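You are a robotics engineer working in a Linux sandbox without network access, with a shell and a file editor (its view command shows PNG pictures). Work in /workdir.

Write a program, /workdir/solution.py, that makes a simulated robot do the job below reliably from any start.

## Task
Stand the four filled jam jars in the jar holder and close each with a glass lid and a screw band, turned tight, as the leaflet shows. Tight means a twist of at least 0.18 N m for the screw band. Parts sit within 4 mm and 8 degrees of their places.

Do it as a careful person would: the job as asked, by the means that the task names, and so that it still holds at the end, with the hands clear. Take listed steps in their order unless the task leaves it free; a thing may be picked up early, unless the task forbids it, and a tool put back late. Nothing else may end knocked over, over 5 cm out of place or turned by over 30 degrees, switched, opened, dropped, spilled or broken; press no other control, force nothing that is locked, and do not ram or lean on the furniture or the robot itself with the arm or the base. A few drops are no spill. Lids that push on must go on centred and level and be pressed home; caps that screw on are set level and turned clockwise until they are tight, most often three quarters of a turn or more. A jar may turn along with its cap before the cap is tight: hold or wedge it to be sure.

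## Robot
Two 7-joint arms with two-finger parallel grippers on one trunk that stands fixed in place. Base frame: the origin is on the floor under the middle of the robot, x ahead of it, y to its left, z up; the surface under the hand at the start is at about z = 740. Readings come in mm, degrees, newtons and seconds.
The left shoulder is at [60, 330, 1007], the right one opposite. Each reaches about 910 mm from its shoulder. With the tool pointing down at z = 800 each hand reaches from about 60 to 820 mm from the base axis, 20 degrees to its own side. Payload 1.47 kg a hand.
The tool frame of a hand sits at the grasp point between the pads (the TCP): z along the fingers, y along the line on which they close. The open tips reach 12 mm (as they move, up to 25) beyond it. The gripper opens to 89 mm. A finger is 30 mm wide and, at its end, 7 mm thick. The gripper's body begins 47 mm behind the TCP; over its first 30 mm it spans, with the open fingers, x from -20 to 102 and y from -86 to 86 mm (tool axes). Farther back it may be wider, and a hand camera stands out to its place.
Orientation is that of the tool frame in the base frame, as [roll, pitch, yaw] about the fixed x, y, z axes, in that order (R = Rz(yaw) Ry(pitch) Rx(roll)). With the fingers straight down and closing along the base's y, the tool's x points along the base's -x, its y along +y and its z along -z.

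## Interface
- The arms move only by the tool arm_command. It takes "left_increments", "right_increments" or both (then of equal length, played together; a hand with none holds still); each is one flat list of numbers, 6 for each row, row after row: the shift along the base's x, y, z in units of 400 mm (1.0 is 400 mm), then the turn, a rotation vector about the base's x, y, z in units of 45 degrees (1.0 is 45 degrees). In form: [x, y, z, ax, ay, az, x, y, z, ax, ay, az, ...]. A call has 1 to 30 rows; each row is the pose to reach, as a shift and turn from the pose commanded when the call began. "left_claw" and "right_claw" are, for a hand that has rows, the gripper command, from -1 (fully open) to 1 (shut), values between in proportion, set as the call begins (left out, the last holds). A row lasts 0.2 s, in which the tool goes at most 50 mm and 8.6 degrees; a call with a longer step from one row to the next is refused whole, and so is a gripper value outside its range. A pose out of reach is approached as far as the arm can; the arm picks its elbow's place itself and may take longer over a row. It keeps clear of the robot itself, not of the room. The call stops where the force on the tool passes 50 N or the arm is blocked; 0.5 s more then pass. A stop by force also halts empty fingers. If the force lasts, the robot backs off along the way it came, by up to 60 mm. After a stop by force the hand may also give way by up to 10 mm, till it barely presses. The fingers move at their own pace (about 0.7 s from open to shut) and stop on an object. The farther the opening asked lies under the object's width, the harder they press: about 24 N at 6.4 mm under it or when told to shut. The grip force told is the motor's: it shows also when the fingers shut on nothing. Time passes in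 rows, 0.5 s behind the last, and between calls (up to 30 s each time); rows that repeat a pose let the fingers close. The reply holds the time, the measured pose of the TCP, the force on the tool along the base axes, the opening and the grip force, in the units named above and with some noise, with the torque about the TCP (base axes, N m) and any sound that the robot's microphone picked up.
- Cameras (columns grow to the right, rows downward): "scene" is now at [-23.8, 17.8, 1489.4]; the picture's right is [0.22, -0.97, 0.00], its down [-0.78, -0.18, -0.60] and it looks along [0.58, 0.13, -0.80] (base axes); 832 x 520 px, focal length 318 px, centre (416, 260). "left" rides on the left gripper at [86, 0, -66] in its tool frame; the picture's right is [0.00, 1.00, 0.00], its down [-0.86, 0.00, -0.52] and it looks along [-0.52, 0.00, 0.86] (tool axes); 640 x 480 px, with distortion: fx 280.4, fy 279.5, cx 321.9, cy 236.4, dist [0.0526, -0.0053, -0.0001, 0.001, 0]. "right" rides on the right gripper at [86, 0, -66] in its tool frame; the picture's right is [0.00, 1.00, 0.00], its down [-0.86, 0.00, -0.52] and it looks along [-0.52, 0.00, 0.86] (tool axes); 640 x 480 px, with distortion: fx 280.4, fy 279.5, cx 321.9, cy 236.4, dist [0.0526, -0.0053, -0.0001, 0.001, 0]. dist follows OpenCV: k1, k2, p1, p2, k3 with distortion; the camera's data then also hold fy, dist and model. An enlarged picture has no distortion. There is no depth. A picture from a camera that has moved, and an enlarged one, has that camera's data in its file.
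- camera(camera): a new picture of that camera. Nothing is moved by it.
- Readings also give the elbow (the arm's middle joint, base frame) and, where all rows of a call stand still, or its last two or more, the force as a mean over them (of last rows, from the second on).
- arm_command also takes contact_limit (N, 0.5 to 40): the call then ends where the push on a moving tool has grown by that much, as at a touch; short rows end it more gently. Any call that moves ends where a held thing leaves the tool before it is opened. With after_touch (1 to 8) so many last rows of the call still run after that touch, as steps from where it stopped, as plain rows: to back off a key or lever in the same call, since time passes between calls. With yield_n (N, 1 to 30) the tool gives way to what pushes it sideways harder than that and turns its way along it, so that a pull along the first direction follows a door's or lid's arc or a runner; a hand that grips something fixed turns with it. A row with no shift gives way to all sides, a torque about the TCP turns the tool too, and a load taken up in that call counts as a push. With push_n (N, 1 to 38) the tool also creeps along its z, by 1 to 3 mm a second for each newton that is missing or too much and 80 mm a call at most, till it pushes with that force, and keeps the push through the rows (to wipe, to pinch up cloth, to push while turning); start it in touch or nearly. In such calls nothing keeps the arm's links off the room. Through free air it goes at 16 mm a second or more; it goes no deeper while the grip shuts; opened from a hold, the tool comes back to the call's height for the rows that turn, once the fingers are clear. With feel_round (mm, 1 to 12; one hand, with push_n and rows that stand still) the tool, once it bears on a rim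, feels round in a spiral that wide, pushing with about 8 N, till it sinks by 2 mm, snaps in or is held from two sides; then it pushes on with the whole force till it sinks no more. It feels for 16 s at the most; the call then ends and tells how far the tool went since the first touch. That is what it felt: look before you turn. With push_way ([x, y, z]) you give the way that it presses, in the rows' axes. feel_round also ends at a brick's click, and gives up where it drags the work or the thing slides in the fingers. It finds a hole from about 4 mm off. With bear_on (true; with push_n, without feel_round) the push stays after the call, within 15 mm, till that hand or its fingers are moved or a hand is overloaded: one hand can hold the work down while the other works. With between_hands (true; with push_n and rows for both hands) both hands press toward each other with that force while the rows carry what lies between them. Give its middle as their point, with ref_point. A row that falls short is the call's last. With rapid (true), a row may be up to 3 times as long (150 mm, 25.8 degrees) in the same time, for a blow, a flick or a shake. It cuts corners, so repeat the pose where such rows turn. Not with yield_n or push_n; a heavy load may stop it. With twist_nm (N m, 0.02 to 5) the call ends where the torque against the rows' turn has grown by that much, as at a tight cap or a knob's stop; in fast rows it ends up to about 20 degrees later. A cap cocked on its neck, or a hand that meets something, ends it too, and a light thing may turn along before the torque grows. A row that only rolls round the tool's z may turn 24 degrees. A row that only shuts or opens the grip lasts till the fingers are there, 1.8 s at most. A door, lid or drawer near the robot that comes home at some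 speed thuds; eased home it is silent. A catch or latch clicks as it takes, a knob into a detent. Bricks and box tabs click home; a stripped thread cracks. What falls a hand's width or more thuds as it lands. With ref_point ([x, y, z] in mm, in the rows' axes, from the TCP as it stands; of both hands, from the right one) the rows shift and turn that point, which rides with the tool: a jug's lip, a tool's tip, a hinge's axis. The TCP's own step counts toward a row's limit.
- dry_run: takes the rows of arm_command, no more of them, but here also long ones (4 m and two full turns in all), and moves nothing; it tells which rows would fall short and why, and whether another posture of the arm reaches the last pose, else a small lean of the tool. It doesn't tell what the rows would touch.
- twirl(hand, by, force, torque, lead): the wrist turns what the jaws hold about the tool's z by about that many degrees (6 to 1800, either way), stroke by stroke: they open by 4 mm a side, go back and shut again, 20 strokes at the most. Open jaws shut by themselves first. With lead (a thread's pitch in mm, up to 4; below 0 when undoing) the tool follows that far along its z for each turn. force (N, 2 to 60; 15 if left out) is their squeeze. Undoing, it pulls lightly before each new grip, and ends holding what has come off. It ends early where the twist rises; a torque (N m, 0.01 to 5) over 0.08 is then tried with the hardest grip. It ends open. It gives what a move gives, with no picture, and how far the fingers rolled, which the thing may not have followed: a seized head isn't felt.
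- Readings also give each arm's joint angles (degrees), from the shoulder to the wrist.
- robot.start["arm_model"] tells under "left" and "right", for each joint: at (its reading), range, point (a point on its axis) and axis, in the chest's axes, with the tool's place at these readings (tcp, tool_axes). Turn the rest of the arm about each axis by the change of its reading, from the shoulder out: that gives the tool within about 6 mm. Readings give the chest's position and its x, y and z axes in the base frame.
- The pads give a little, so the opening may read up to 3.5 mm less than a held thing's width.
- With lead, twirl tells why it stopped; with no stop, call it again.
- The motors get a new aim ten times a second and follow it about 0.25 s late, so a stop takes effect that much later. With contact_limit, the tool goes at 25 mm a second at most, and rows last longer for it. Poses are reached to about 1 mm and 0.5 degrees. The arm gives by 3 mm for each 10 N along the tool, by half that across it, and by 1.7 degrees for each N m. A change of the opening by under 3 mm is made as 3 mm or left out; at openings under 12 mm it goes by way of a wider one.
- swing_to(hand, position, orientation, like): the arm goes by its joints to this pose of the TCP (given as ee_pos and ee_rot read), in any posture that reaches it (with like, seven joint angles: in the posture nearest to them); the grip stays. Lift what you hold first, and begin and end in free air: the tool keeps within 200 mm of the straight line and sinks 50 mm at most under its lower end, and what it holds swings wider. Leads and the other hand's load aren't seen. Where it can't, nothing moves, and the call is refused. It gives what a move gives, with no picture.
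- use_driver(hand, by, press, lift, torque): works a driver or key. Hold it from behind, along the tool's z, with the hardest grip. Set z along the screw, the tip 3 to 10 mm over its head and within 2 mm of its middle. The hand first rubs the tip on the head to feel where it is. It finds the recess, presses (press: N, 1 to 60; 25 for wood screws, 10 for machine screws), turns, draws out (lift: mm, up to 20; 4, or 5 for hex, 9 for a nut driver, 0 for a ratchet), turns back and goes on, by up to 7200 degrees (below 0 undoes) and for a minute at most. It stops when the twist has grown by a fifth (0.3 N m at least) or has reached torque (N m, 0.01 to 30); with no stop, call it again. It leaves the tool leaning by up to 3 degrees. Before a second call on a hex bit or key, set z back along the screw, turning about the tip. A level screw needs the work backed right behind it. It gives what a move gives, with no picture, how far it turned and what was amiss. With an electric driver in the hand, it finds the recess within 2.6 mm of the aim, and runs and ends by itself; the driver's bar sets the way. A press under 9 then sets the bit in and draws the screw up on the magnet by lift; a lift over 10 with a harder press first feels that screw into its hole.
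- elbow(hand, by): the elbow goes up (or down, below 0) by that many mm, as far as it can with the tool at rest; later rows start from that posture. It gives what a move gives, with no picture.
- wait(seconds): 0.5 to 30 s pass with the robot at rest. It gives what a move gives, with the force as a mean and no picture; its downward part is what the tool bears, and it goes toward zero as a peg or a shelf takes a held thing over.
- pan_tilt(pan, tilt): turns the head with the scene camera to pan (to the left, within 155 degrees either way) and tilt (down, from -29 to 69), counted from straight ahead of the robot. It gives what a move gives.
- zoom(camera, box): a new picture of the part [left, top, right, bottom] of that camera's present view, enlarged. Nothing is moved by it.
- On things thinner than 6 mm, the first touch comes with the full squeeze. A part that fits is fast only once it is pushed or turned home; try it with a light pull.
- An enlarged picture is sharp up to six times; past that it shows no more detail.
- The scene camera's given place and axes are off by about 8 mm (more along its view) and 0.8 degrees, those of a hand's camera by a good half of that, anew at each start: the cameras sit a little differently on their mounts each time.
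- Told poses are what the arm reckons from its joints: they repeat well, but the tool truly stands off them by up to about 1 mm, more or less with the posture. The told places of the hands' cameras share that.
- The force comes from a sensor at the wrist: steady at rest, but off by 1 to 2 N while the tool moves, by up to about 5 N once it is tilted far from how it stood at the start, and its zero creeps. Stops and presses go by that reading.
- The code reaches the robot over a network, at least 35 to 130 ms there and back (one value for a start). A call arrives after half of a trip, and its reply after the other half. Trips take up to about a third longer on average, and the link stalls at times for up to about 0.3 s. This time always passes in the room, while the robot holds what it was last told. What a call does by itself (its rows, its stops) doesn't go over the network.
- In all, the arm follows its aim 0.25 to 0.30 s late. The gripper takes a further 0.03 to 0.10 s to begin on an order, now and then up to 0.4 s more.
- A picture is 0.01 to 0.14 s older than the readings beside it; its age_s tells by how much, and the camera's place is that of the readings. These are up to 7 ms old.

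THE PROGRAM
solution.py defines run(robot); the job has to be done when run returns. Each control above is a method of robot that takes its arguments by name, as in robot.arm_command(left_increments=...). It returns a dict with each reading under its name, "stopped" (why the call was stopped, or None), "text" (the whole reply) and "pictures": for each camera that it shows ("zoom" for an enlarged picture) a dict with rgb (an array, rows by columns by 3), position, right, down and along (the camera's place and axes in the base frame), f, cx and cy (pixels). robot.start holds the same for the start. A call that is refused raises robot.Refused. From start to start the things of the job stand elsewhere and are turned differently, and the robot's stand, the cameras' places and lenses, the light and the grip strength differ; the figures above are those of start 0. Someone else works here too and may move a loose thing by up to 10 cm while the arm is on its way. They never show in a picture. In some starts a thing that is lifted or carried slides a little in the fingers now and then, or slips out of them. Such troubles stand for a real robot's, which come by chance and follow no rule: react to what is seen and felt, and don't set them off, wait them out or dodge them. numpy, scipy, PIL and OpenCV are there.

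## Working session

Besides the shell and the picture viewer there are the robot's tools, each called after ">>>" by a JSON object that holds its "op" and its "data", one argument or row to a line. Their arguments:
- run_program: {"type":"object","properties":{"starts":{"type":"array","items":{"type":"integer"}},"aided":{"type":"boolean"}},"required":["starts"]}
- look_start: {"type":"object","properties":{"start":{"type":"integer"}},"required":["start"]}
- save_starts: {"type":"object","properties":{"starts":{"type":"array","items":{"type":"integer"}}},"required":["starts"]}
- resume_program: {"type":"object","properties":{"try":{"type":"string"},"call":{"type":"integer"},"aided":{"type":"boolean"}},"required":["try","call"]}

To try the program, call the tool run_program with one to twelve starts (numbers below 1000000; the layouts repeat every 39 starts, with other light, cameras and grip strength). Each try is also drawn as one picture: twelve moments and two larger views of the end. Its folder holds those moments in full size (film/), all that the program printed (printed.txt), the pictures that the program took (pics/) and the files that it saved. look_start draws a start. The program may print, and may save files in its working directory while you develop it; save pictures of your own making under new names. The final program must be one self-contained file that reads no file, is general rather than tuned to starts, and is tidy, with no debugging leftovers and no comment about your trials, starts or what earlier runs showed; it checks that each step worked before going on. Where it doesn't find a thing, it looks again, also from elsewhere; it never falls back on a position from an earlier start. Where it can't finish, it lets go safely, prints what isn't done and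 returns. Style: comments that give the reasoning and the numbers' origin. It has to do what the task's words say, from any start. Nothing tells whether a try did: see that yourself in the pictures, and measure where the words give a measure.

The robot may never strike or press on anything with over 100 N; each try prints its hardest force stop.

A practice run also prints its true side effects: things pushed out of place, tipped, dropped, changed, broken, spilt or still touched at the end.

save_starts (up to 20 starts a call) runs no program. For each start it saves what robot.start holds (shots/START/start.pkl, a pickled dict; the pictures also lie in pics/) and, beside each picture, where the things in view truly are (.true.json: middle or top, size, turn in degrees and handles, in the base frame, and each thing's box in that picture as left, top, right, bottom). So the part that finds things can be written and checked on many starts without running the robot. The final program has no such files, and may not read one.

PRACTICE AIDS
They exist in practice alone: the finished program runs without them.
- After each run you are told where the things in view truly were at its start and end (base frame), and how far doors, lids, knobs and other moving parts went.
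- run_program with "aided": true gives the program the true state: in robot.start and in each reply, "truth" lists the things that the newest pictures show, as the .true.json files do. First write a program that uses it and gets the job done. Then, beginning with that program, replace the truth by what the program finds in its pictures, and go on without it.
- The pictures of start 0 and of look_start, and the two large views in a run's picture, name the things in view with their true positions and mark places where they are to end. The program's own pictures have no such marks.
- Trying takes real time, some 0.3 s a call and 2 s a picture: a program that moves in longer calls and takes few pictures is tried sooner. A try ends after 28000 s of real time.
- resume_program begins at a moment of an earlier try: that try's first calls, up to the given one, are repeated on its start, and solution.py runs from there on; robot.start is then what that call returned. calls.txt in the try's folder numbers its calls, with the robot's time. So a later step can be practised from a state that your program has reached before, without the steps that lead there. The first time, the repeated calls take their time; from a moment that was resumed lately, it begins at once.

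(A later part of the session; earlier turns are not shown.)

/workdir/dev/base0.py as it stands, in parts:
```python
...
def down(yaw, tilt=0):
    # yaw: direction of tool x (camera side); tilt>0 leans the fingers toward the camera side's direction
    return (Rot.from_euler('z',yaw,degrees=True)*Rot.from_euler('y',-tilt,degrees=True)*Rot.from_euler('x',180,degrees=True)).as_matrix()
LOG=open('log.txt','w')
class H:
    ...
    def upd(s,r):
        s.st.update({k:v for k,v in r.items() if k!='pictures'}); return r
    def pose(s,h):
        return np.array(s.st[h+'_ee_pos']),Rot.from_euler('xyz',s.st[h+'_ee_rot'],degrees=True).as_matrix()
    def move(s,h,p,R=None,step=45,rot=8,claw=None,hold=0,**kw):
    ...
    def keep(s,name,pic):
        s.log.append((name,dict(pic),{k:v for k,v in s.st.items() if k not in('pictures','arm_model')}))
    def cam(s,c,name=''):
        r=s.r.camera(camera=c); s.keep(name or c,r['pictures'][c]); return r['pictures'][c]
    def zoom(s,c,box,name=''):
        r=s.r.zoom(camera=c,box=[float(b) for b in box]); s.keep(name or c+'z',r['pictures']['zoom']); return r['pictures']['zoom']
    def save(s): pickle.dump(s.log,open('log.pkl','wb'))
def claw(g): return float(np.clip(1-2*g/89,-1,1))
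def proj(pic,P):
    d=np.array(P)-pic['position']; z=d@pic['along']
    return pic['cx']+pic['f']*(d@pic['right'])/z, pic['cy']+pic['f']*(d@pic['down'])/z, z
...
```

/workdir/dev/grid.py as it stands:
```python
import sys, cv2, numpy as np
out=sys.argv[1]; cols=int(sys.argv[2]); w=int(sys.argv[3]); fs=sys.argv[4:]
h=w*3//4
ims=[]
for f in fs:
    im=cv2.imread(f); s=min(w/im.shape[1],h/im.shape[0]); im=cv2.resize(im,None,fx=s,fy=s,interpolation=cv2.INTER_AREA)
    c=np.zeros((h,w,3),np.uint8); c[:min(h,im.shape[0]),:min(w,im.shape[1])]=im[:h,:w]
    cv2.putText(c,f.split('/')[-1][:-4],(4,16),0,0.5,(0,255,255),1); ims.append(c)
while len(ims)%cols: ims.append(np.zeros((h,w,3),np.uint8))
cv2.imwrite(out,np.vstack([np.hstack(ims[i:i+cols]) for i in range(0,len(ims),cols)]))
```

>>> {"op": "run_program", "data": {
  "starts": [0],
  "aided": true
}}

```text
start 0: the program ran to its end; ended at 60 s after 51 calls; force stops 0; side effects: jj jar is still touched; picture: runs/005_start0/film.png
truly, at the start (base frame, mm): filled jam jar middle [395.0, 267.0, 777.0], turned -42.0 degrees; glass jar lid middle [501.0, -114.0, 748.0], turned -170.0 degrees; filled jam jar middle [494.0, 257.0, 777.0], turned -145.0 degrees; glass jar lid middle [327.0, 113.0, 748.0], turned 173.0 degrees; filled jam jar middle [675.0, 262.0, 777.0], turned 166.0 degrees; glass jar lid middle [440.0, -3.0, 748.0], turned -156.0 degrees; filled jam jar middle [584.0, 418.0, 777.0], turned 105.0 degrees; glass jar lid middle [699.0, 67.0, 748.0], turned -67.0 degrees; screw band middle [406.0, 119.0, 750.0], turned 128.0 degrees; screw band middle [586.0, -144.0, 750.0], turned -36.0 degrees; screw band middle [706.0, -205.0, 750.0], turned 105.0 degrees; screw band middle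 [697.0, -79.0, 750.0], turned 139.0 degrees; sound rhubarb stick middle [537.0, -292.0, 757.0], turned 3.0 degrees; blemished rhubarb stick middle [537.0, -346.0, 757.0], turned -2.0 degrees; sound rhubarb stick middle [663.0, -292.0, 757.0], turned 0.0 degrees; sound rhubarb stick middle [537.0, -400.0, 757.0], turned 4.0 degrees
truly, at the end (base frame, mm): filled jam jar middle [400.0, 100.0, 887.0], turned -30.0 degrees; filled jam jar middle [494.0, 257.0, 777.0], turned -145.0 degrees; glass jar lid middle [327.0, 113.0, 748.0], turned 173.0 degrees; filled jam jar middle [675.0, 262.0, 777.0], turned 166.0 degrees; glass jar lid middle [440.0, -3.0, 748.0], turned -156.0 degrees; filled jam jar middle [584.0, 418.0, 777.0], turned 105.0 degrees; glass jar lid middle [699.0, 67.0, 748.0], turned -67.0 degrees; screw band middle [406.0, 119.0, 750.0], turned 128.0 degrees; screw band middle [706.0, -205.0, 750.0], turned 105.0 degrees; screw band middle [697.0, -79.0, 750.0], turned 139.0 degrees; sound rhubarb stick middle [537.0, -292.0, 757.0], turned 3.0 degrees; blemished rhubarb stick middle [537.0, -346.0, 757.0], turned -2.0 degrees; rhubarb board middle [600.0, -400.0, 744.0], turned -90.0 degrees
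{'name': 'filled jam jar', 'centre': [395.0, 267.0, 777.0], 'size': [60.0, 52.0, 74.0], 'yaw': -42.0, 'tilt': 0, 'foot_top_z': [740.0, 814.0]} 78.0
```

```bash
cd /workdir; d=$(ls -d runs/* | tail -1); grep -o 'move [a-z]* \[[^]]*\]\|F \[[^]]*\]\|gap .*' $d/log.txt | paste - - - | cut -c1-120; ls $d/pics/*.png | xargs -n1 basename | tr '\n' ' '; python3 dev/grid.py out/g.png 3 520 $d/pics/*zoom.png
```

```text
move right [ 380 -200  900]	F [0.0, 0.0, 0.1]	gap 88.9 0.1 None t 3.0
move left [ 380   60 1000]	F [0.1, -0.1, -0.2]	gap 88.9 0.1 None t 6.1
move left [380   0 920]	F [-2.1, -2.4, 0.7]	gap 88.9 0.0 None t 8.2
move right [ 586 -144  860]	F [0.1, 0.4, -0.3]	gap 66.1 0.1 None t 11.3
move right [ 586. -144.  860.]	F [0.0, 0.1, 0.1]	gap 66.1 0.1 None t 12.4
move right [ 586. -144.  765.]	F [-0.2, 0.1, 0.2]	gap 66.1 0.0 None t 14.3
move right [ 586. -144.  765.]	F [-0.1, 0.2, 0.3]	gap 51.4 23.7 None t 16.6
move right [ 586. -144.  860.]	F [-0.1, -0.1, -0.1]	gap 51.4 23.8 None t 18.3
move right [ 420 -130  900]	F [0.0, 0.1, -0.1]	gap 51.4 24.0 None t 21.6
move right [ 420 -130  940]	F [0.2, 0.1, -0.4]	gap 51.4 23.3 None t 23.6
move right [ 586. -144.  860.]	F [-0.3, 0.0, 0.1]	gap 51.1 23.0 None t 27.1
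move right [ 586. -144.  770.]	F [-0.1, -0.1, 0.1]	gap 51.1 22.6 None t 28.8
move right [ 586. -144.  762.]	F [0.2, 0.0, 0.4]	gap 51.1 22.0 stopped in row 6 (right hand): the force on the tool chan
move right [ 585.7 -144.4  762.6]	F [0.1, 0.2, 0.1]	gap 66.5 0.0 None t 32.6
move right [ 586. -144.  900.]	F [-0.1, -0.1, -0.3]	gap 66.5 0.1 None t 34.7
move left [ 380  100 1000]	F [-0.4, 0.2, -0.3]	gap 88.9 0.1 None t 36.8
move left [395 267 920]	F [0.1, -0.3, 0.3]	gap 88.9 0.0 None t 38.5
move left [395. 267. 920.]	F [-0.6, -0.3, -0.5]	gap 80.1 0.1 None t 40.2
move left [395. 267. 860.]	F [-0.5, 0.2, -0.1]	gap 80.1 0.1 None t 41.5
move left [395. 267. 790.]	F [-0.1, -0.2, 0.2]	gap 80.1 0.1 None t 43.4
move left [395. 267. 790.]	F [-1.8, -0.5, 2.9]	gap 52.1 23.4 None t 45.6
move left [395. 267. 880.]	F [-0.2, -0.1, -3.3]	gap 52.1 23.4 None t 48.2
move left [400 100 900]	F [-0.1, -0.1, -3.1]	gap 52.1 23.5 None t 51.2
move right [ 400 -100 1000]	F [0.0, 0.1, 0.0]	gap 66.5 0.1 None t 54.2
move right [400 -40 920]	F [0.0, 0.5, -0.1]	gap 66.5 0.0 None t 56.3
move left [400 100 900]	F [-0.3, -0.1, -2.6]	gap 52.1 24.3 None t 59.6
000_left.png 000_right.png 000_scene.png 007_right.png 008_scene.png 010_right.png 011_zoom.png 013_right.png 014_zoom.png 018_right.png 019_zoom.png 021_left.png 023_zoom.png 025_left.png 026_zoom.png 037_left.png 038_scene.png 040_left.png 041_zoom.png 043_left.png 044_zoom.png 046_left.png 050_left.png 051_zoom.png 057_right.png 058_zoom.png 060_right.png 061_zoom.png 
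```

View /workdir/out/g.png

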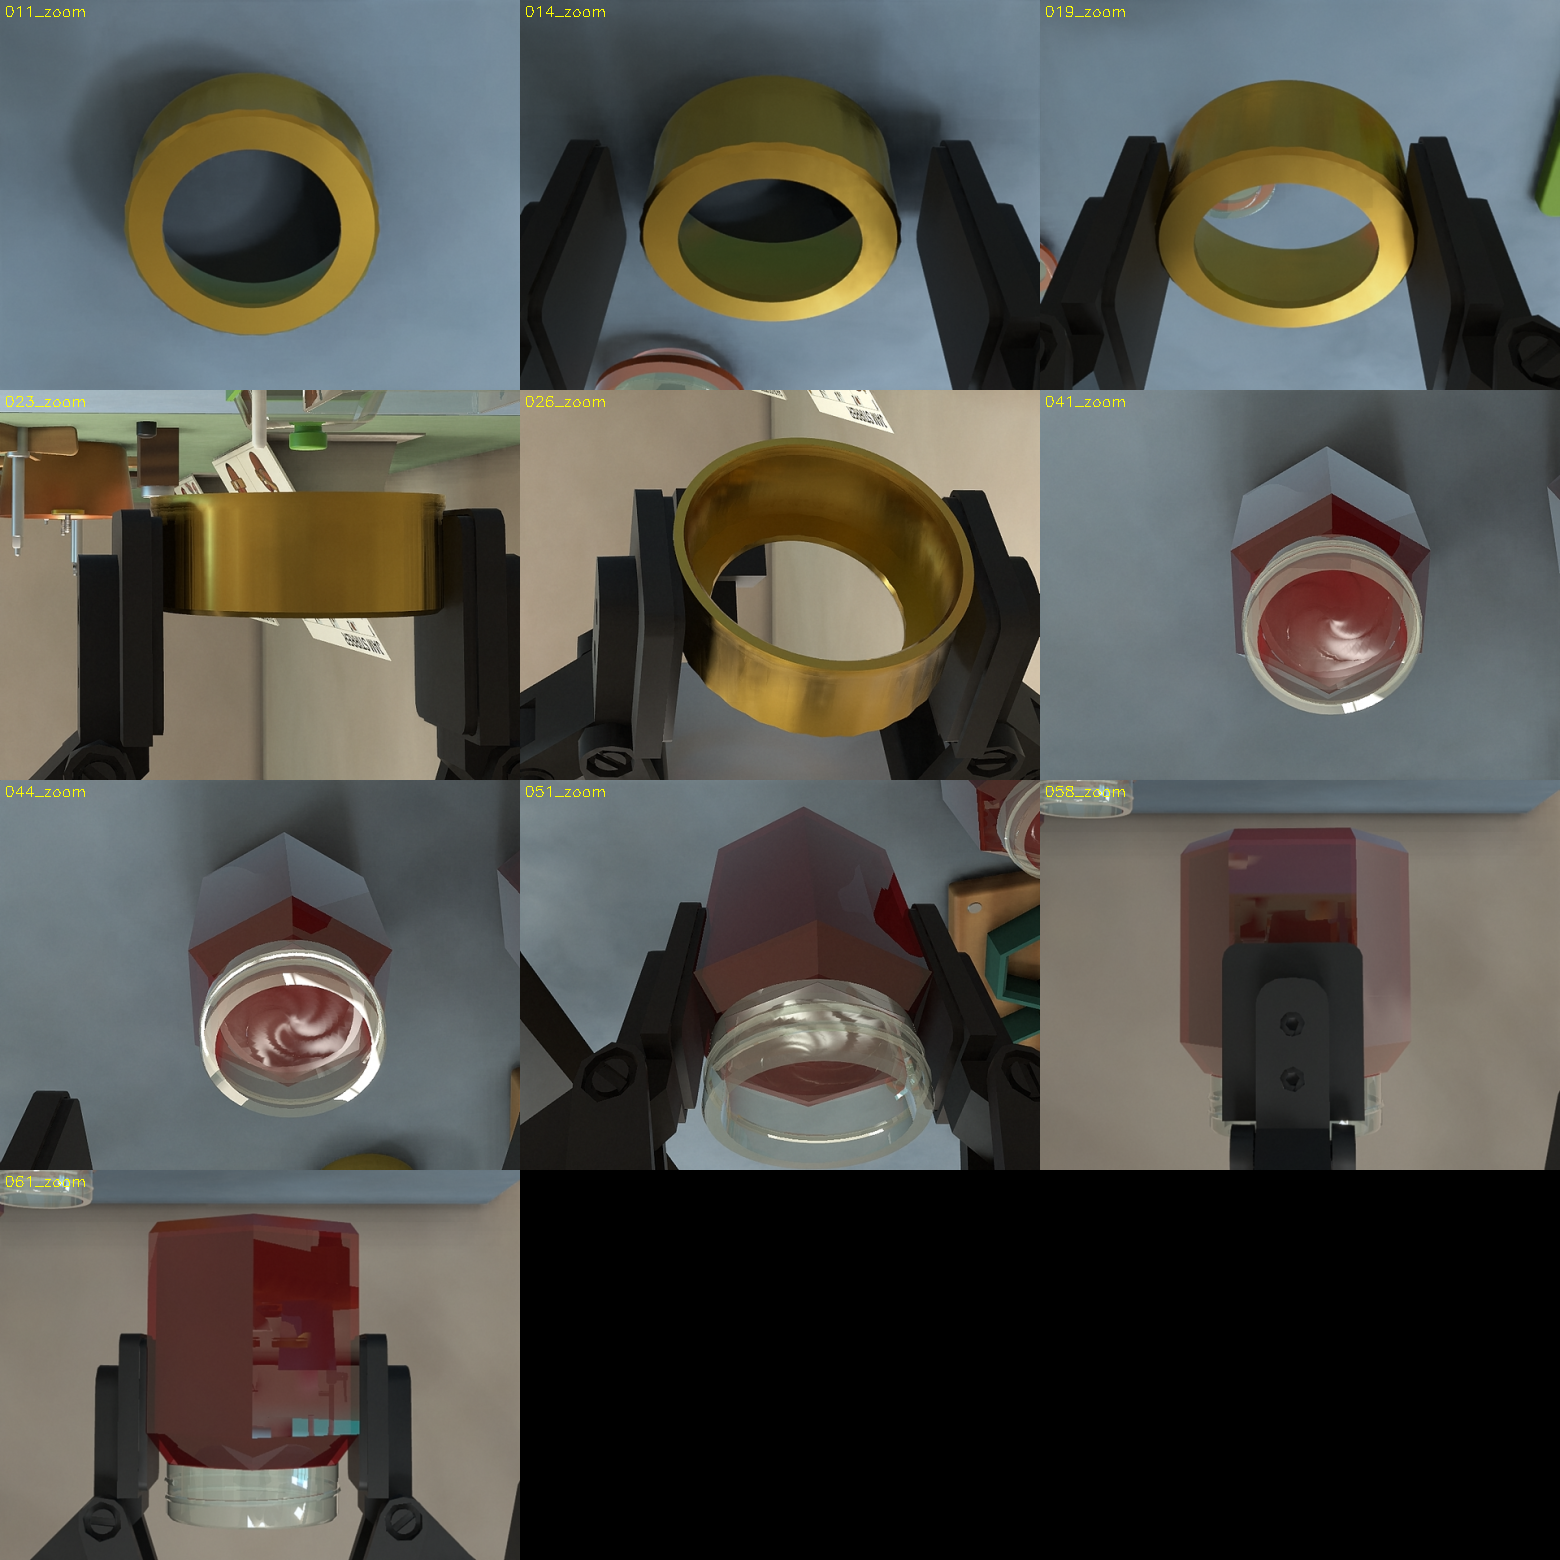

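```bash
cd /workdir; cat > dev/ortho.py <<'EOF'
import pickle, numpy as np, cv2, sys
def project(pic,P):
    d=np.asarray(P,float)-pic['position']
    x,y,z=d@pic['right'],d@pic['down'],d@pic['along']
    x,y=x/z,y/z
    if 'dist' in pic:
        k1,k2,p1,p2,k3=pic['dist']; r2=x*x+y*y; k=1+r2*(k1+r2*(k2+r2*k3))
        x,y=x*k+2*p1*x*y+p2*(r2+2*x*x),y*k+p1*(r2+2*y*y)+2*p2*x*y
    return np.stack([pic['cx']+pic['f']*x,pic['cy']+pic.get('fy',pic['f'])*y],-1)
def plane(pic,o,u,v,ru,rv,res,grid=10):
    a=np.arange(ru[0],ru[1],res); b=np.arange(rv[0],rv[1],res)
    P=np.array(o)+a[None,:,None]*np.array(u)+b[:,None,None]*np.array(v)
    uv=project(pic,P).astype(np.float32)
    im=cv2.remap(pic['rgb'][:,:,::-1],uv[...,0]-.5,uv[...,1]-.5,cv2.INTER_CUBIC).copy()
    im=np.clip(im*1.4,0,255).astype(np.uint8)
    for g in range(int(np.ceil(ru[0]/grid))*grid,int(ru[1]),grid):
        i=int(round((g-ru[0])/res)); im[::4,i]=(255,255,0); cv2.putText(im,str(g),(i+1,10),0,.35,(0,255,255))
    for g in range(int(np.ceil(rv[0]/grid))*grid,int(rv[1]),grid):
        i=int(round((g-rv[0])/res)); im[i,::4]=(255,255,0); cv2.putText(im,str(g),(1,i-1),0,.35,(0,255,255))
    return im
if __name__=='__main__':
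    L={n:(p,s) for n,p,s in pickle.load(open('runs/005_start0/log.pkl','rb'))}
    L.update({n:(p,s) for n,p,s in pickle.load(open('runs/004_start0/log.pkl','rb')) if n.startswith('lid')})
    ims=[]
    for n,h,z0 in (('jarside2z','left',-50),('lidsidez','right',-25),('bandsidez','right',-25)):
        p,s=L[n]; o=np.array(s[h+'_ee_pos'])+[0,0,z0]; print(n,o,p['position'])
        r=(-10,85,.15) if h=='left' else (-10,28,.06)
        ims.append(plane(p,o,[1,0,0],[0,0,1],(-32,32),r[:2],r[2],5)[:630])
    cv2.imwrite('out/g.png',np.hstack([ims[0],np.vstack([cv2.resize(ims[1],None,fx=.75,fy=.5),cv2.resize(ims[2],None,fx=.75,fy=.5)])]))
EOF
python3 dev/ortho.py
```

```text
jarside2z [400.7  99.7 849.8] [ 400.4 -144.   887. ]
lidsidez [ 420.9 -130.1  874.5] [380.6 103.1 886.2]
bandsidez [ 420.  -130.5  874.5] [380.2 104.5 886. ]
```

View /workdir/out/g.png

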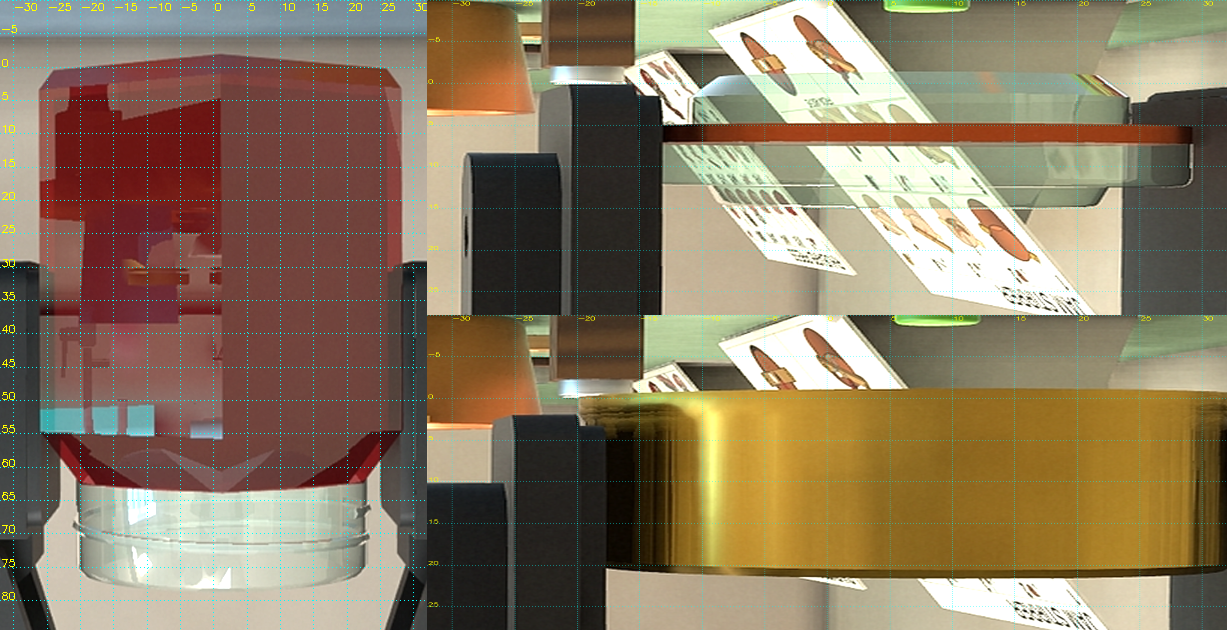

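View /workdir/runs/003_start0/pics/007_zoom.png

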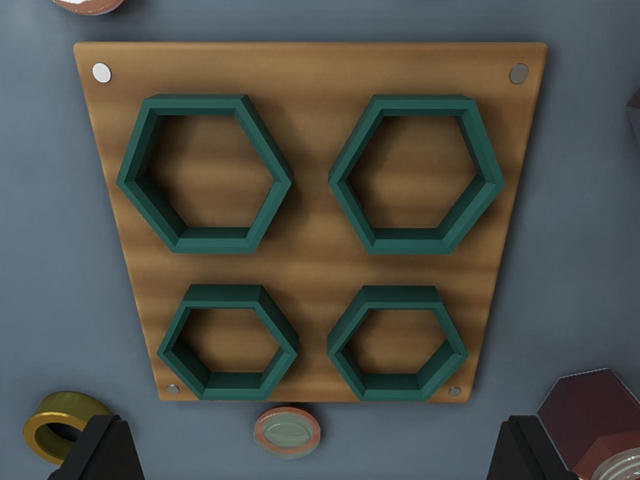

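```bash
cd /workdir; cat > dev/e4.py <<'EOF'
import json
def run(robot):
    h=H(robot); T={}
    def note(r):
        for t in r.get('truth',[]): T[(t['name'],tuple(t['centre']))]=t
    note(robot.start)
    for hand,s in (('left',1),('right',-1)):
        p=h.pose(hand)[0]
        h.move(hand,[p[0]-30,p[1],1080])
    for hand,s in (('left',1),('right',-1)):
        j1=-s*25 if hand=='left' else -25
        like=[-25,-25,0,120,0,80,0]
        try:
            r=h.upd(robot.swing_to(hand=hand,position=[330,s*440,1120],orientation=[180,0,-s*60],like=[-25,-25,0,120,0,80,-80]))
            print(hand,r[hand+'_joint angles'],r['t'],file=LOG)
        except robot.Refused as e: print('refused',e)
    r=h.upd(robot.pan_tilt(pan=0,tilt=52))
    r=robot.camera(camera='scene'); note(r); pic=r['pictures']['scene']; h.keep('scene',pic)
    for P in ([430,270,740],[430,-230,740],[760,300,740],[760,-260,740]):
        u,v,z=proj(pic,P); a=pic['f']*340/z
        r=robot.zoom(camera='scene',box=[u-a,v-a*.625,u+a,v+a*.625]); note(r); h.keep('tile',r['pictures']['zoom'])
    json.dump(list(T.values()),open('truth.json','w'))
    h.save()
EOF
cat dev/base0.py dev/e4.py > solution.py
```

```text
(no output)
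```

>>> {"op": "run_program", "data": {
  "starts": [12],
  "aided": true
}}

```text
start 12: the program ran to its end; ended at 8 s after 10 calls; force stops 0; side effects: none; picture: runs/006_start12/film.png
truly, at the start (base frame, mm): filled jam jar middle [717.0, 338.0, 777.0], turned 78.0 degrees; glass jar lid middle [573.0, -57.0, 748.0], turned -73.0 degrees; filled jam jar middle [512.0, 493.0, 777.0], turned -70.0 degrees; glass jar lid middle [404.0, -70.0, 748.0], turned 144.0 degrees; filled jam jar middle [725.0, 117.0, 777.0], turned 105.0 degrees; glass jar lid middle [422.0, 232.0, 748.0], turned -64.0 degrees; filled jam jar middle [569.0, 311.0, 777.0], turned -111.0 degrees; glass jar lid middle [665.0, -10.0, 748.0], turned -19.0 degrees; screw band middle [488.0, -142.0, 750.0], turned 57.0 degrees; screw band middle [800.0, -216.0, 750.0], turned 115.0 degrees; screw band middle [738.0, -28.0, 750.0], turned -178.0 degrees; screw band middle [658.0, -137.0, 750.0], turned -78.0 degrees; sound rhubarb stick middle [537.0, -242.0, 757.0], turned 3.0 degrees; blemished rhubarb stick middle [537.0, -296.0, 757.0], turned -2.0 degrees; sound rhubarb stick middle [537.0, -350.0, 757.0], turned 3.0 degrees; sound rhubarb stick middle [663.0, -242.0, 757.0], turned 0.0 degrees
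truly, at the end (base frame, mm): filled jam jar middle [717.0, 338.0, 777.0], turned 78.0 degrees; glass jar lid middle [573.0, -57.0, 748.0], turned -73.0 degrees; filled jam jar middle [512.0, 493.0, 777.0], turned -70.0 degrees; glass jar lid middle [404.0, -70.0, 748.0], turned 144.0 degrees; filled jam jar middle [725.0, 117.0, 777.0], turned 105.0 degrees; glass jar lid middle [422.0, 232.0, 748.0], turned -64.0 degrees; filled jam jar middle [569.0, 311.0, 777.0], turned -111.0 degrees; glass jar lid middle [665.0, -10.0, 748.0], turned -19.0 degrees; screw band middle [488.0, -142.0, 750.0], turned 57.0 degrees; screw band middle [800.0, -216.0, 750.0], turned 115.0 degrees; screw band middle [738.0, -28.0, 750.0], turned -178.0 degrees; screw band middle [658.0, -137.0, 750.0], turned -78.0 degrees; sound rhubarb stick middle [537.0, -458.0, 757.0], turned -1.0 degrees; sound rhubarb stick middle [537.0, -404.0, 757.0], turned -3.0 degrees; sound rhubarb stick middle [537.0, -350.0, 757.0], turned 3.0 degrees; blemished rhubarb stick middle [537.0, -296.0, 757.0], turned -2.0 degrees
```

```bash
cd /workdir; d=$(ls -d runs/* | tail -1); cat $d/log.txt | cut -c1-150; python3 -c "
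import json
for t in json.load(open('$d/truth.json')):
    if 'jar lid' not in t['name'] and 'jam' not in t['name'] and 'band' not in t['name']: print(t)"; python3 dev/grid.py out/g.png 3 520 $d/pics/0*[1-9]_scene.png $d/pics/*zoom.png
```

```text
move left [ 410.6  303.6 1080. ] err [-0.2  0.4  0.2] 0.2 q [51.7, -32.3, -35.1, 121.7, -18.0, 85.7, -157.6] F [-0.1, 0.4, 0.0] M [-0.06, -0.02, 0.0] 
move right [ 353.1  -83.1 1080. ] err [-0.2 -0.2 -0.4] 0.14 q [46.4, -18.7, -5.2, 117.4, -1.7, 81.2, -138.2] F [-0.2, 0.4, -0.5] M [-0.07, -0.03, 0.0]
left [-19.7, -34.8, -1.5, 122.9, -1.0, 91.9, -81.1] 4.2
right [-20.1, -34.8, -1.5, 122.9, -0.8, 91.9, -81.0] 6.5
{'name': 'sound rhubarb stick', 'centre': [537.0, -242.0, 757.0], 'size': [97.0, 21.0, 18.0], 'yaw': 3.0, 'tilt': 0, 'foot_top_z': [748.0, 766.0]}
{'name': 'blemished rhubarb stick', 'centre': [537.0, -296.0, 757.0], 'size': [93.0, 21.0, 18.0], 'yaw': -2.0, 'tilt': 0, 'foot_top_z': [748.0, 766.0]}
{'name': 'sound rhubarb stick', 'centre': [537.0, -350.0, 757.0], 'size': [97.0, 21.0, 18.0], 'yaw': 3.0, 'tilt': 0, 'foot_top_z': [748.0, 766.0]}
{'name': 'sound rhubarb stick', 'centre': [663.0, -242.0, 757.0], 'size': [97.0, 21.0, 18.0], 'yaw': 0.0, 'tilt': 0, 'foot_top_z': [748.0, 766.0]}
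{'name': 'sound rhubarb stick', 'centre': [537.0, -458.0, 757.0], 'size': [97.0, 21.0, 18.0], 'yaw': -1.0, 'tilt': 0, 'foot_top_z': [748.0, 766.0]}
{'name': 'sound rhubarb stick', 'centre': [537.0, -404.0, 757.0], 'size': [97.0, 21.0, 18.0], 'yaw': -3.0, 'tilt': 0, 'foot_top_z': [748.0, 766.0]}
```

View /workdir/out/g.png

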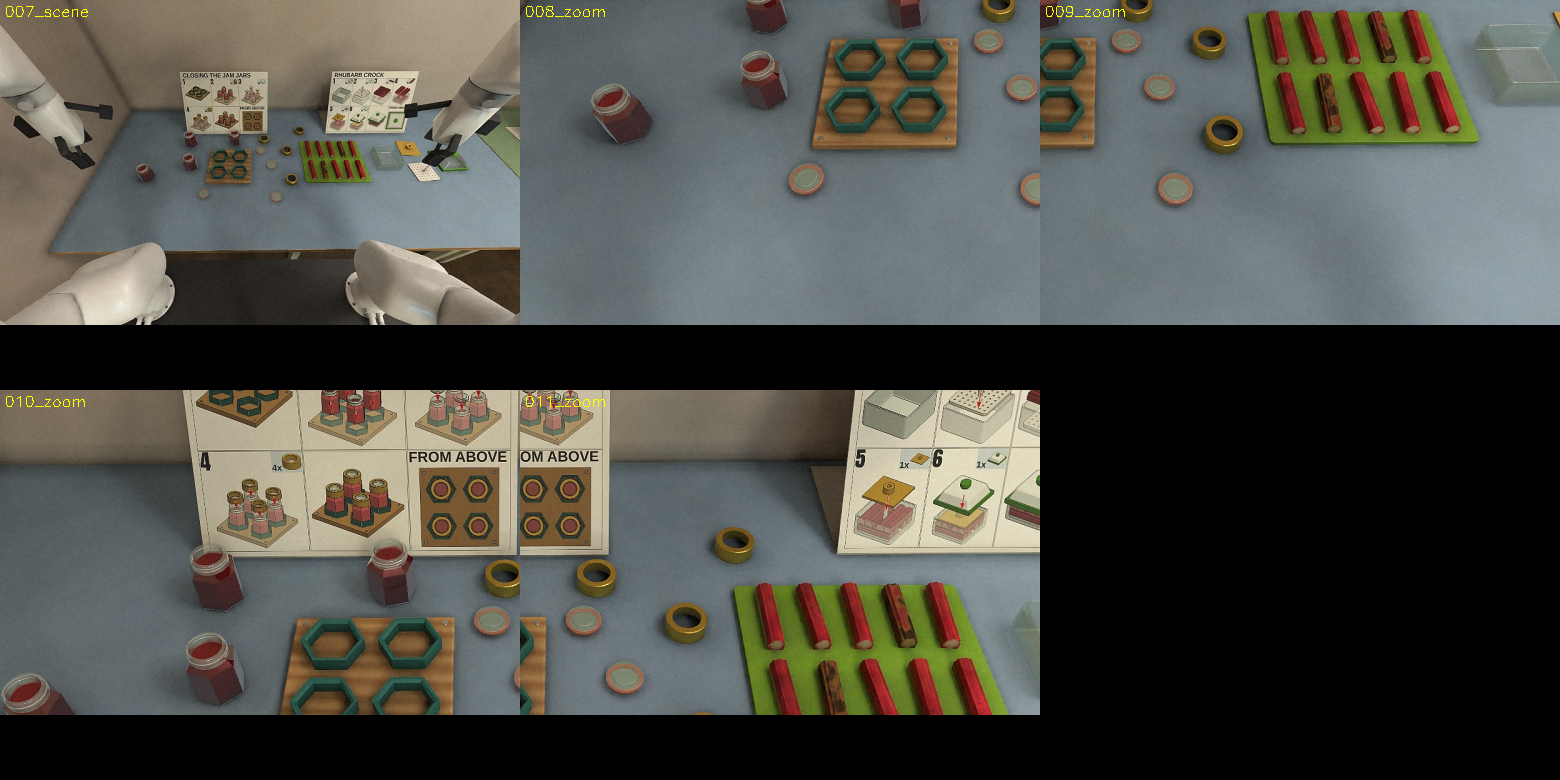

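```bash
cd /workdir; cat > dev/fitholder.py <<'EOF'
import pickle, numpy as np, cv2, sys
from scipy.optimize import least_squares
from scipy.spatial.transform import Rotation as Rot
from scipy.ndimage import map_coordinates, gaussian_filter
sys.path.insert(0,'dev')
from ortho import project, plane
L=[(p,s) for n,p,s in pickle.load(open(sys.argv[1],'rb')) if n in('right','rightz')]
def corr(p,c):
    A=np.array([p['right'],p['down'],p['along']]); q=dict(p)
    q['position']=p['position']+c[:3]@A
    A=Rot.from_rotvec(c[3:],degrees=True).as_matrix().T@A
    q['right'],q['down'],q['along']=A; return q
def pts(x,k,s,t,kind):
    cx,cy,yaw,z0,px,py,ro,h,ri=x[6:15]
    a=np.radians(yaw+60*s); n=np.stack([np.cos(a),np.sin(a),0*a],-1); tg=np.stack([-np.sin(a),np.cos(a),0*a],-1)
    ox=np.where(k%2,px,-px); oy=np.where(k//2,py,-py); c,sn=np.cos(np.radians(yaw)),np.sin(np.radians(yaw))
    C=np.stack([cx+c*ox-sn*oy,cy+sn*ox+c*oy,z0+np.where(kind==1,h,0)],-1)
    r=np.where(kind==2,ri,ro)[:,None]
    return C+n*r+tg*(t[:,None]*r*np.tan(np.pi/6)),n,tg
x=np.array([0,0,0,0,0,0,565,85,0,752,43,43,32,18,27.5,0,0.])
K,S,T,D=[a.ravel() for a in np.meshgrid(range(4),range(6),np.linspace(-.7,.7,8),range(3),indexing='ij')]
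ch=[]
for p,s in L:
    im=p['rgb'].astype(float); ch.append(gaussian_filter(im[...,1]-im[...,0],.8))
for it,rng in enumerate((9,6,4,3,2,1.5,1.2,1.2)):
    obs=[]
    for (p,s),c in zip(L,ch):
        q=corr(p,x[:6]); P,n,tg=pts(x,K,S,T,D)
        v=q['position']-P; face=(v*n).sum(1)/v[:,2]
        ok=np.where(D==0,face>.05,np.where(D==1,face<-.05,face<-.1))
        uv=project(q,P); tu=project(q,P+tg)-uv; nu=np.stack([tu[:,1],-tu[:,0]],1); nu/=np.linalg.norm(nu,axis=1)[:,None]
        nu*=np.sign(((project(q,P+n)-uv)*nu).sum(1))[:,None]*np.where(D==2,-1,1)[:,None]
        sc=p['f']/((P-q['position'])@q['along'])
        o=np.linspace(-1,1,41)[None,:]*np.maximum(rng*sc,2.5)[:,None]
        sm=uv[:,None]+nu[:,None]*o[...,None]
        pr=map_coordinates(c,[sm[...,1]-.5,sm[...,0]-.5],order=3,cval=np.nan,prefilter=True)
        g=-np.gradient(pr,axis=1)/(o[:,1]-o[:,0])[:,None]
        ok&=np.isfinite(g).all(1); g=np.nan_to_num(g)
        i=g.argmax(1); ok&=(i>0)&(i<40)&(g.max(1)>4)
        j=np.nonzero(ok)[0]; i=i[j]; a,b,cc=g[j,i-1],g[j,i],g[j,i+1]
        off=o[j,i]+(o[j,1]-o[j,0])*.5*(a-cc)/(a-2*b+cc-1e-9)
        obs.append((j,uv[j]+nu[j]*off[:,None],nu[j],sc[j]))
    def res(x,split=False):
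        out=[]
        for (p,s),(j,uv,nu,sc) in zip(L,obs):
            out.append(((project(corr(p,x[:6]),pts(x,K[j],S[j],T[j],D[j])[0])+x[15:17]-uv)*nu).sum(1)/sc)
        if split: return out
        pri=(x[9:15]-[752,43,43,32,18,27.5])*(5 if it<2 else .01)
        return np.r_[np.concatenate(out),x[:3]*.02,x[3:6]*.1,pri,x[15:17]*.01]
    x=least_squares(res,x,loss='soft_l1' if it<3 else 'cauchy',f_scale=max(.3,rng/5)).x
    print(rng,np.round(x,2),[ (len(r),round(float(np.median(abs(r))),2)) for r in res(x,True)] if it==7 else '')
p=corr(L[1][0],x[:6])
cv2.imwrite('out/g.png',np.hstack([plane(corr(L[i][0],x[:6]),[x[6],x[7],z],[0,-1,0],[-1,0,0],(-100,100),(-100,100),.28) for i,z in((1,x[9]),(5,x[9]+x[13]))]))
EOF
python3 dev/fitholder.py runs/003_start0/log.pkl
```

```text
9 [-1.1130e+01 -5.4000e+00 -1.7300e+00 -6.8000e-01  4.1600e+00 -7.0300e+00
  5.6986e+02  8.6010e+01  8.1900e+00  7.5201e+02  4.5790e+01  4.5540e+01
  3.1970e+01  1.9620e+01  2.8280e+01  1.6000e-01  5.4000e-01] 
6 [-1.2880e+01 -5.4400e+00 -3.1400e+00 -8.0000e-01  4.6800e+00 -7.8900e+00
  5.7012e+02  8.6060e+01  9.1800e+00  7.5200e+02  4.6090e+01  4.5970e+01
  3.2070e+01  2.0020e+01  2.8520e+01 -5.0000e-02  6.2000e-01] 
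4 [-4.2900e+00 -9.3200e+00  2.9500e+00 -4.0000e-01  1.9200e+00 -3.4400e+00
  5.6995e+02  8.5550e+01  3.9500e+00  7.4207e+02  4.6350e+01  4.6320e+01
  3.2680e+01  2.0040e+01  2.8460e+01 -9.0000e-02  6.1000e-01] 
3 [ 7.2900e+00 -6.2000e+00  1.0900e+00 -4.0000e-02 -1.7800e+00  2.5900e+00
  5.6942e+02  8.4730e+01 -3.1100e+00  7.4658e+02  4.6180e+01  4.6190e+01
  3.3080e+01  1.7820e+01  2.7050e+01  7.0000e-02  6.3000e-01] 
2 [ 8.7700e+00 -6.7000e+00  2.4000e+00  1.0000e-02 -2.2500e+00  3.3500e+00
  5.6936e+02  8.4610e+01 -4.0000e+00  7.4529e+02  4.6200e+01  4.6200e+01
  3.3160e+01  1.7500e+01  2.6880e+01  7.0000e-02  6.0000e-01] 
1.5 [ 9.3000e+00 -6.9100e+00  2.8600e+00  2.0000e-02 -2.4300e+00  3.6400e+00
  5.6932e+02  8.4560e+01 -4.3400e+00  7.4478e+02  4.6200e+01  4.6200e+01
  3.3160e+01  1.7490e+01  2.6880e+01  8.0000e-02  5.8000e-01] 
1.2 [ 9.3100e+00 -6.9000e+00  2.8600e+00  2.0000e-02 -2.4300e+00  3.6400e+00
  5.6932e+02  8.4560e+01 -4.3500e+00  7.4478e+02  4.6200e+01  4.6200e+01
  3.3160e+01  1.7490e+01  2.6880e+01  8.0000e-02  5.8000e-01] 
1.2 [ 9.3100e+00 -6.9000e+00  2.8600e+00  2.0000e-02 -2.4300e+00  3.6400e+00
  5.6932e+02  8.4560e+01 -4.3500e+00  7.4478e+02  4.6200e+01  4.6200e+01
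  3.3160e+01  1.7490e+01  2.6880e+01  8.0000e-02  5.8000e-01] [(249, 0.22), (250, 0.08), (222, 0.09), (218, 0.05), (236, 0.08), (215, 0.06), (239, 0.09), (249, 0.06), (208, 0.11), (208, 0.08), (274, 0.1), (268, 0.06)]
```

View /workdir/out/g.png

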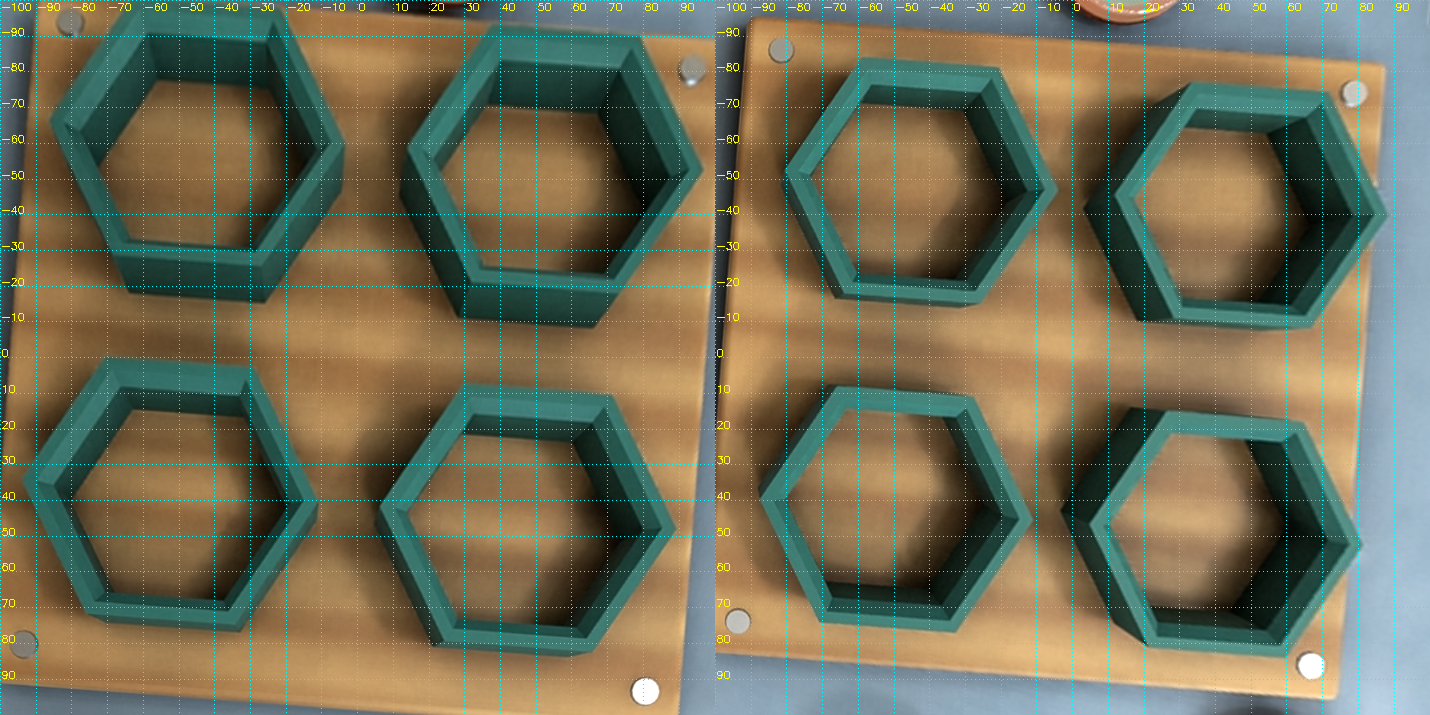

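```bash
cd /workdir; cat > dev/lay.py <<'EOF'
import pickle, numpy as np, cv2, sys, json
sys.path.insert(0,'dev')
from ortho import project, plane
ims=[]
for s in (1,3,4,7,8,10,12,15,19):
    d=pickle.load(open(f'shots/{s}/start.pkl','rb'))
    im=plane(d['pictures']['scene'],[0,0,740],[0,-1,0],[-1,0,0],(-900,700),(-1200,-100),3,100)
    cv2.putText(im,str(s),(30,40),0,1,(0,0,255),2); ims.append(im)
cv2.imwrite('out/g.png',np.vstack([np.hstack(ims[i:i+3]) for i in (0,3,6)]))
EOF
python3 dev/lay.py
```

```text
(no output)
```

View /workdir/out/g.png

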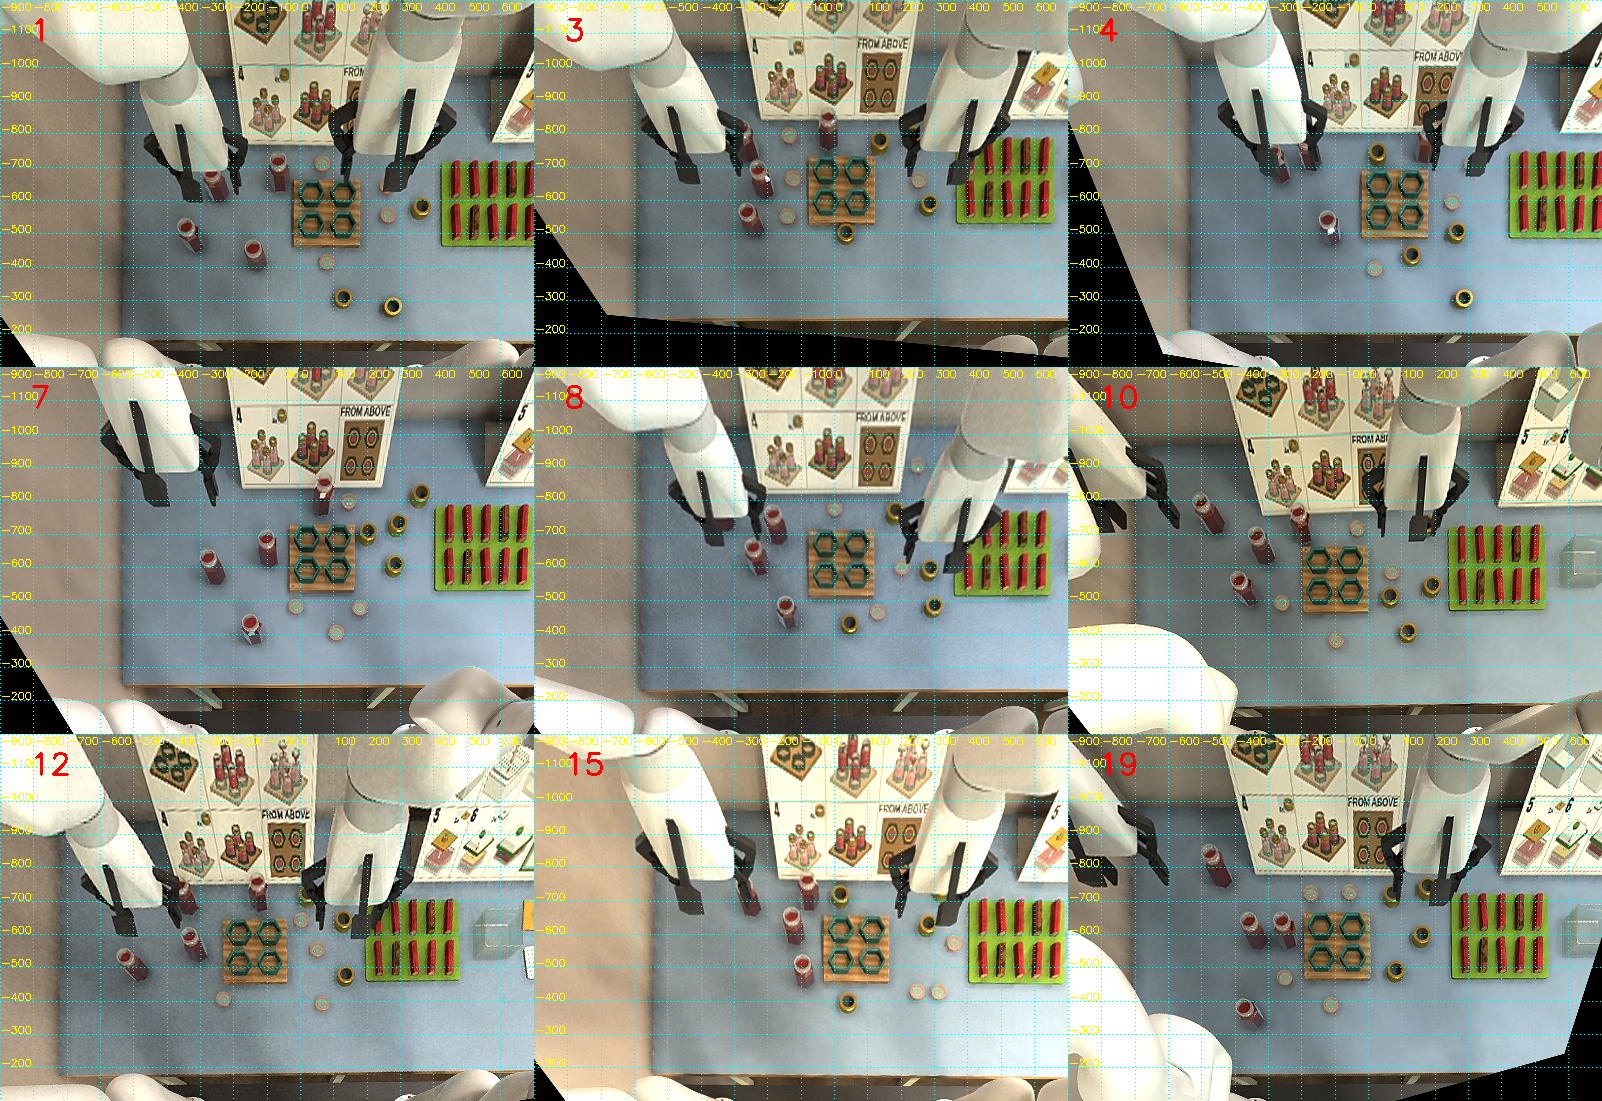

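```bash
cd /workdir; cat > dev/e5.py <<'EOF'
def run(robot):
    h=H(robot)
    h.move('right',[420,-250,950],down(-90))
    h.move('left',[420,100,1050],down(90))
    h.move('left',[420,60,1010],down(90,-59))
    for g in (89,66,52,0):
        h.move('right',h.pose('right')[0],claw=claw(g),hold=4)
        h.cam('left',f'front{g}')
    h.move('right',[420,-250,950],down(0),claw=claw(66))
    h.cam('left','side')
    h.move('left',[350,400,1050],down(90))
    out=[]
    h.move('right',[560,0,900],down(40))
    def raw(d,n=1,hold=0,**kw):
        p0,R0=h.pose('right')
        rows=[np.r_[np.array(d)/400*min(1,(i+1)/n),0,0,0] for i in range(n+hold)]
        r=h.upd(robot.arm_command(right_increments=[float(v) for v in np.ravel(rows)],**kw))
        p1,R1=h.pose('right')
        print(np.round(d,1),n,hold,kw,'dev',np.round(p1-p0-d,1),np.round(Rot.from_matrix(R1@R0.T).as_rotvec(degrees=True),1),file=LOG,flush=True)
    for d in ([0,0,0],[.3,0,0],[.3,0,0],[0,.5,0],[0,-.5,0],[1,0,0],[-1,0,0],[0,0,-2],[0,0,-2],[0,0,-5],[0,0,5],[0,0,-20],[0,0,20]):
        raw(d)
    for d in ([.3,0,0],[.5,.5,0],[1,0,0],[0,0,-2],[0,0,-5],[0,0,-20],[0,0,20]):
        raw(d,2,4)
    for d in ([.3,0,0],[.5,.5,0],[0,0,-5],[0,0,-20],[0,0,20]):
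        raw(d,8,0,contact_limit=4)
    for i in range(3):
        h.upd(robot.wait(seconds=1)); print(h.st['right_ee_pos'],h.st['right_ee_rot'],file=LOG,flush=True)
    h.save()
EOF
cat dev/base0.py dev/e5.py > solution.py
```

```text
(no output)
```

>>> {"op": "run_program", "data": {
  "starts": [1]
}}

```text
start 1: the program ran to its end; ended at 60 s after 43 calls; force stops 0; side effects: none; picture: runs/007_start1/film.png
truly, at the start (base frame, mm): filled jam jar middle [425.0, 141.0, 777.0], turned 140.0 degrees; glass jar lid middle [564.0, -246.0, 748.0], turned -55.0 degrees; filled jam jar middle [633.0, 256.0, 777.0], turned -82.0 degrees; glass jar lid middle [651.0, -244.0, 748.0], turned -118.0 degrees; filled jam jar middle [666.0, 74.0, 777.0], turned 152.0 degrees; glass jar lid middle [424.0, -67.0, 748.0], turned -138.0 degrees; filled jam jar middle [484.0, 324.0, 777.0], turned 118.0 degrees; glass jar lid middle [718.0, -52.0, 748.0], turned -71.0 degrees; screw band middle [583.0, -342.0, 750.0], turned -40.0 degrees; screw band middle [315.0, -114.0, 750.0], turned 50.0 degrees; screw band middle [289.0, -257.0, 750.0], turned -178.0 degrees; screw band middle [808.0, -325.0, 750.0], turned -84.0 degrees
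truly, at the end (base frame, mm): filled jam jar middle [425.0, 141.0, 777.0], turned 140.0 degrees; glass jar lid middle [564.0, -246.0, 748.0], turned -55.0 degrees; filled jam jar middle [633.0, 256.0, 777.0], turned -82.0 degrees; glass jar lid middle [651.0, -244.0, 748.0], turned -118.0 degrees; filled jam jar middle [666.0, 74.0, 777.0], turned 152.0 degrees; glass jar lid middle [424.0, -67.0, 748.0], turned -138.0 degrees; filled jam jar middle [484.0, 324.0, 777.0], turned 118.0 degrees; glass jar lid middle [718.0, -52.0, 748.0], turned -71.0 degrees; screw band middle [583.0, -342.0, 750.0], turned -40.0 degrees; screw band middle [315.0, -114.0, 750.0], turned 50.0 degrees; screw band middle [289.0, -257.0, 750.0], turned -178.0 degrees; screw band middle [808.0, -325.0, 750.0], turned -84.0 degrees; sound rhubarb stick middle [537.0, -442.0, 757.0], turned 3.0 degrees; blemished rhubarb stick middle [537.0, -496.0, 757.0], turned -2.0 degrees; sound rhubarb stick middle [663.0, -442.0, 757.0], turned 0.0 degrees; sound rhubarb stick middle [663.0, -496.0, 757.0], turned 3.0 degrees
```

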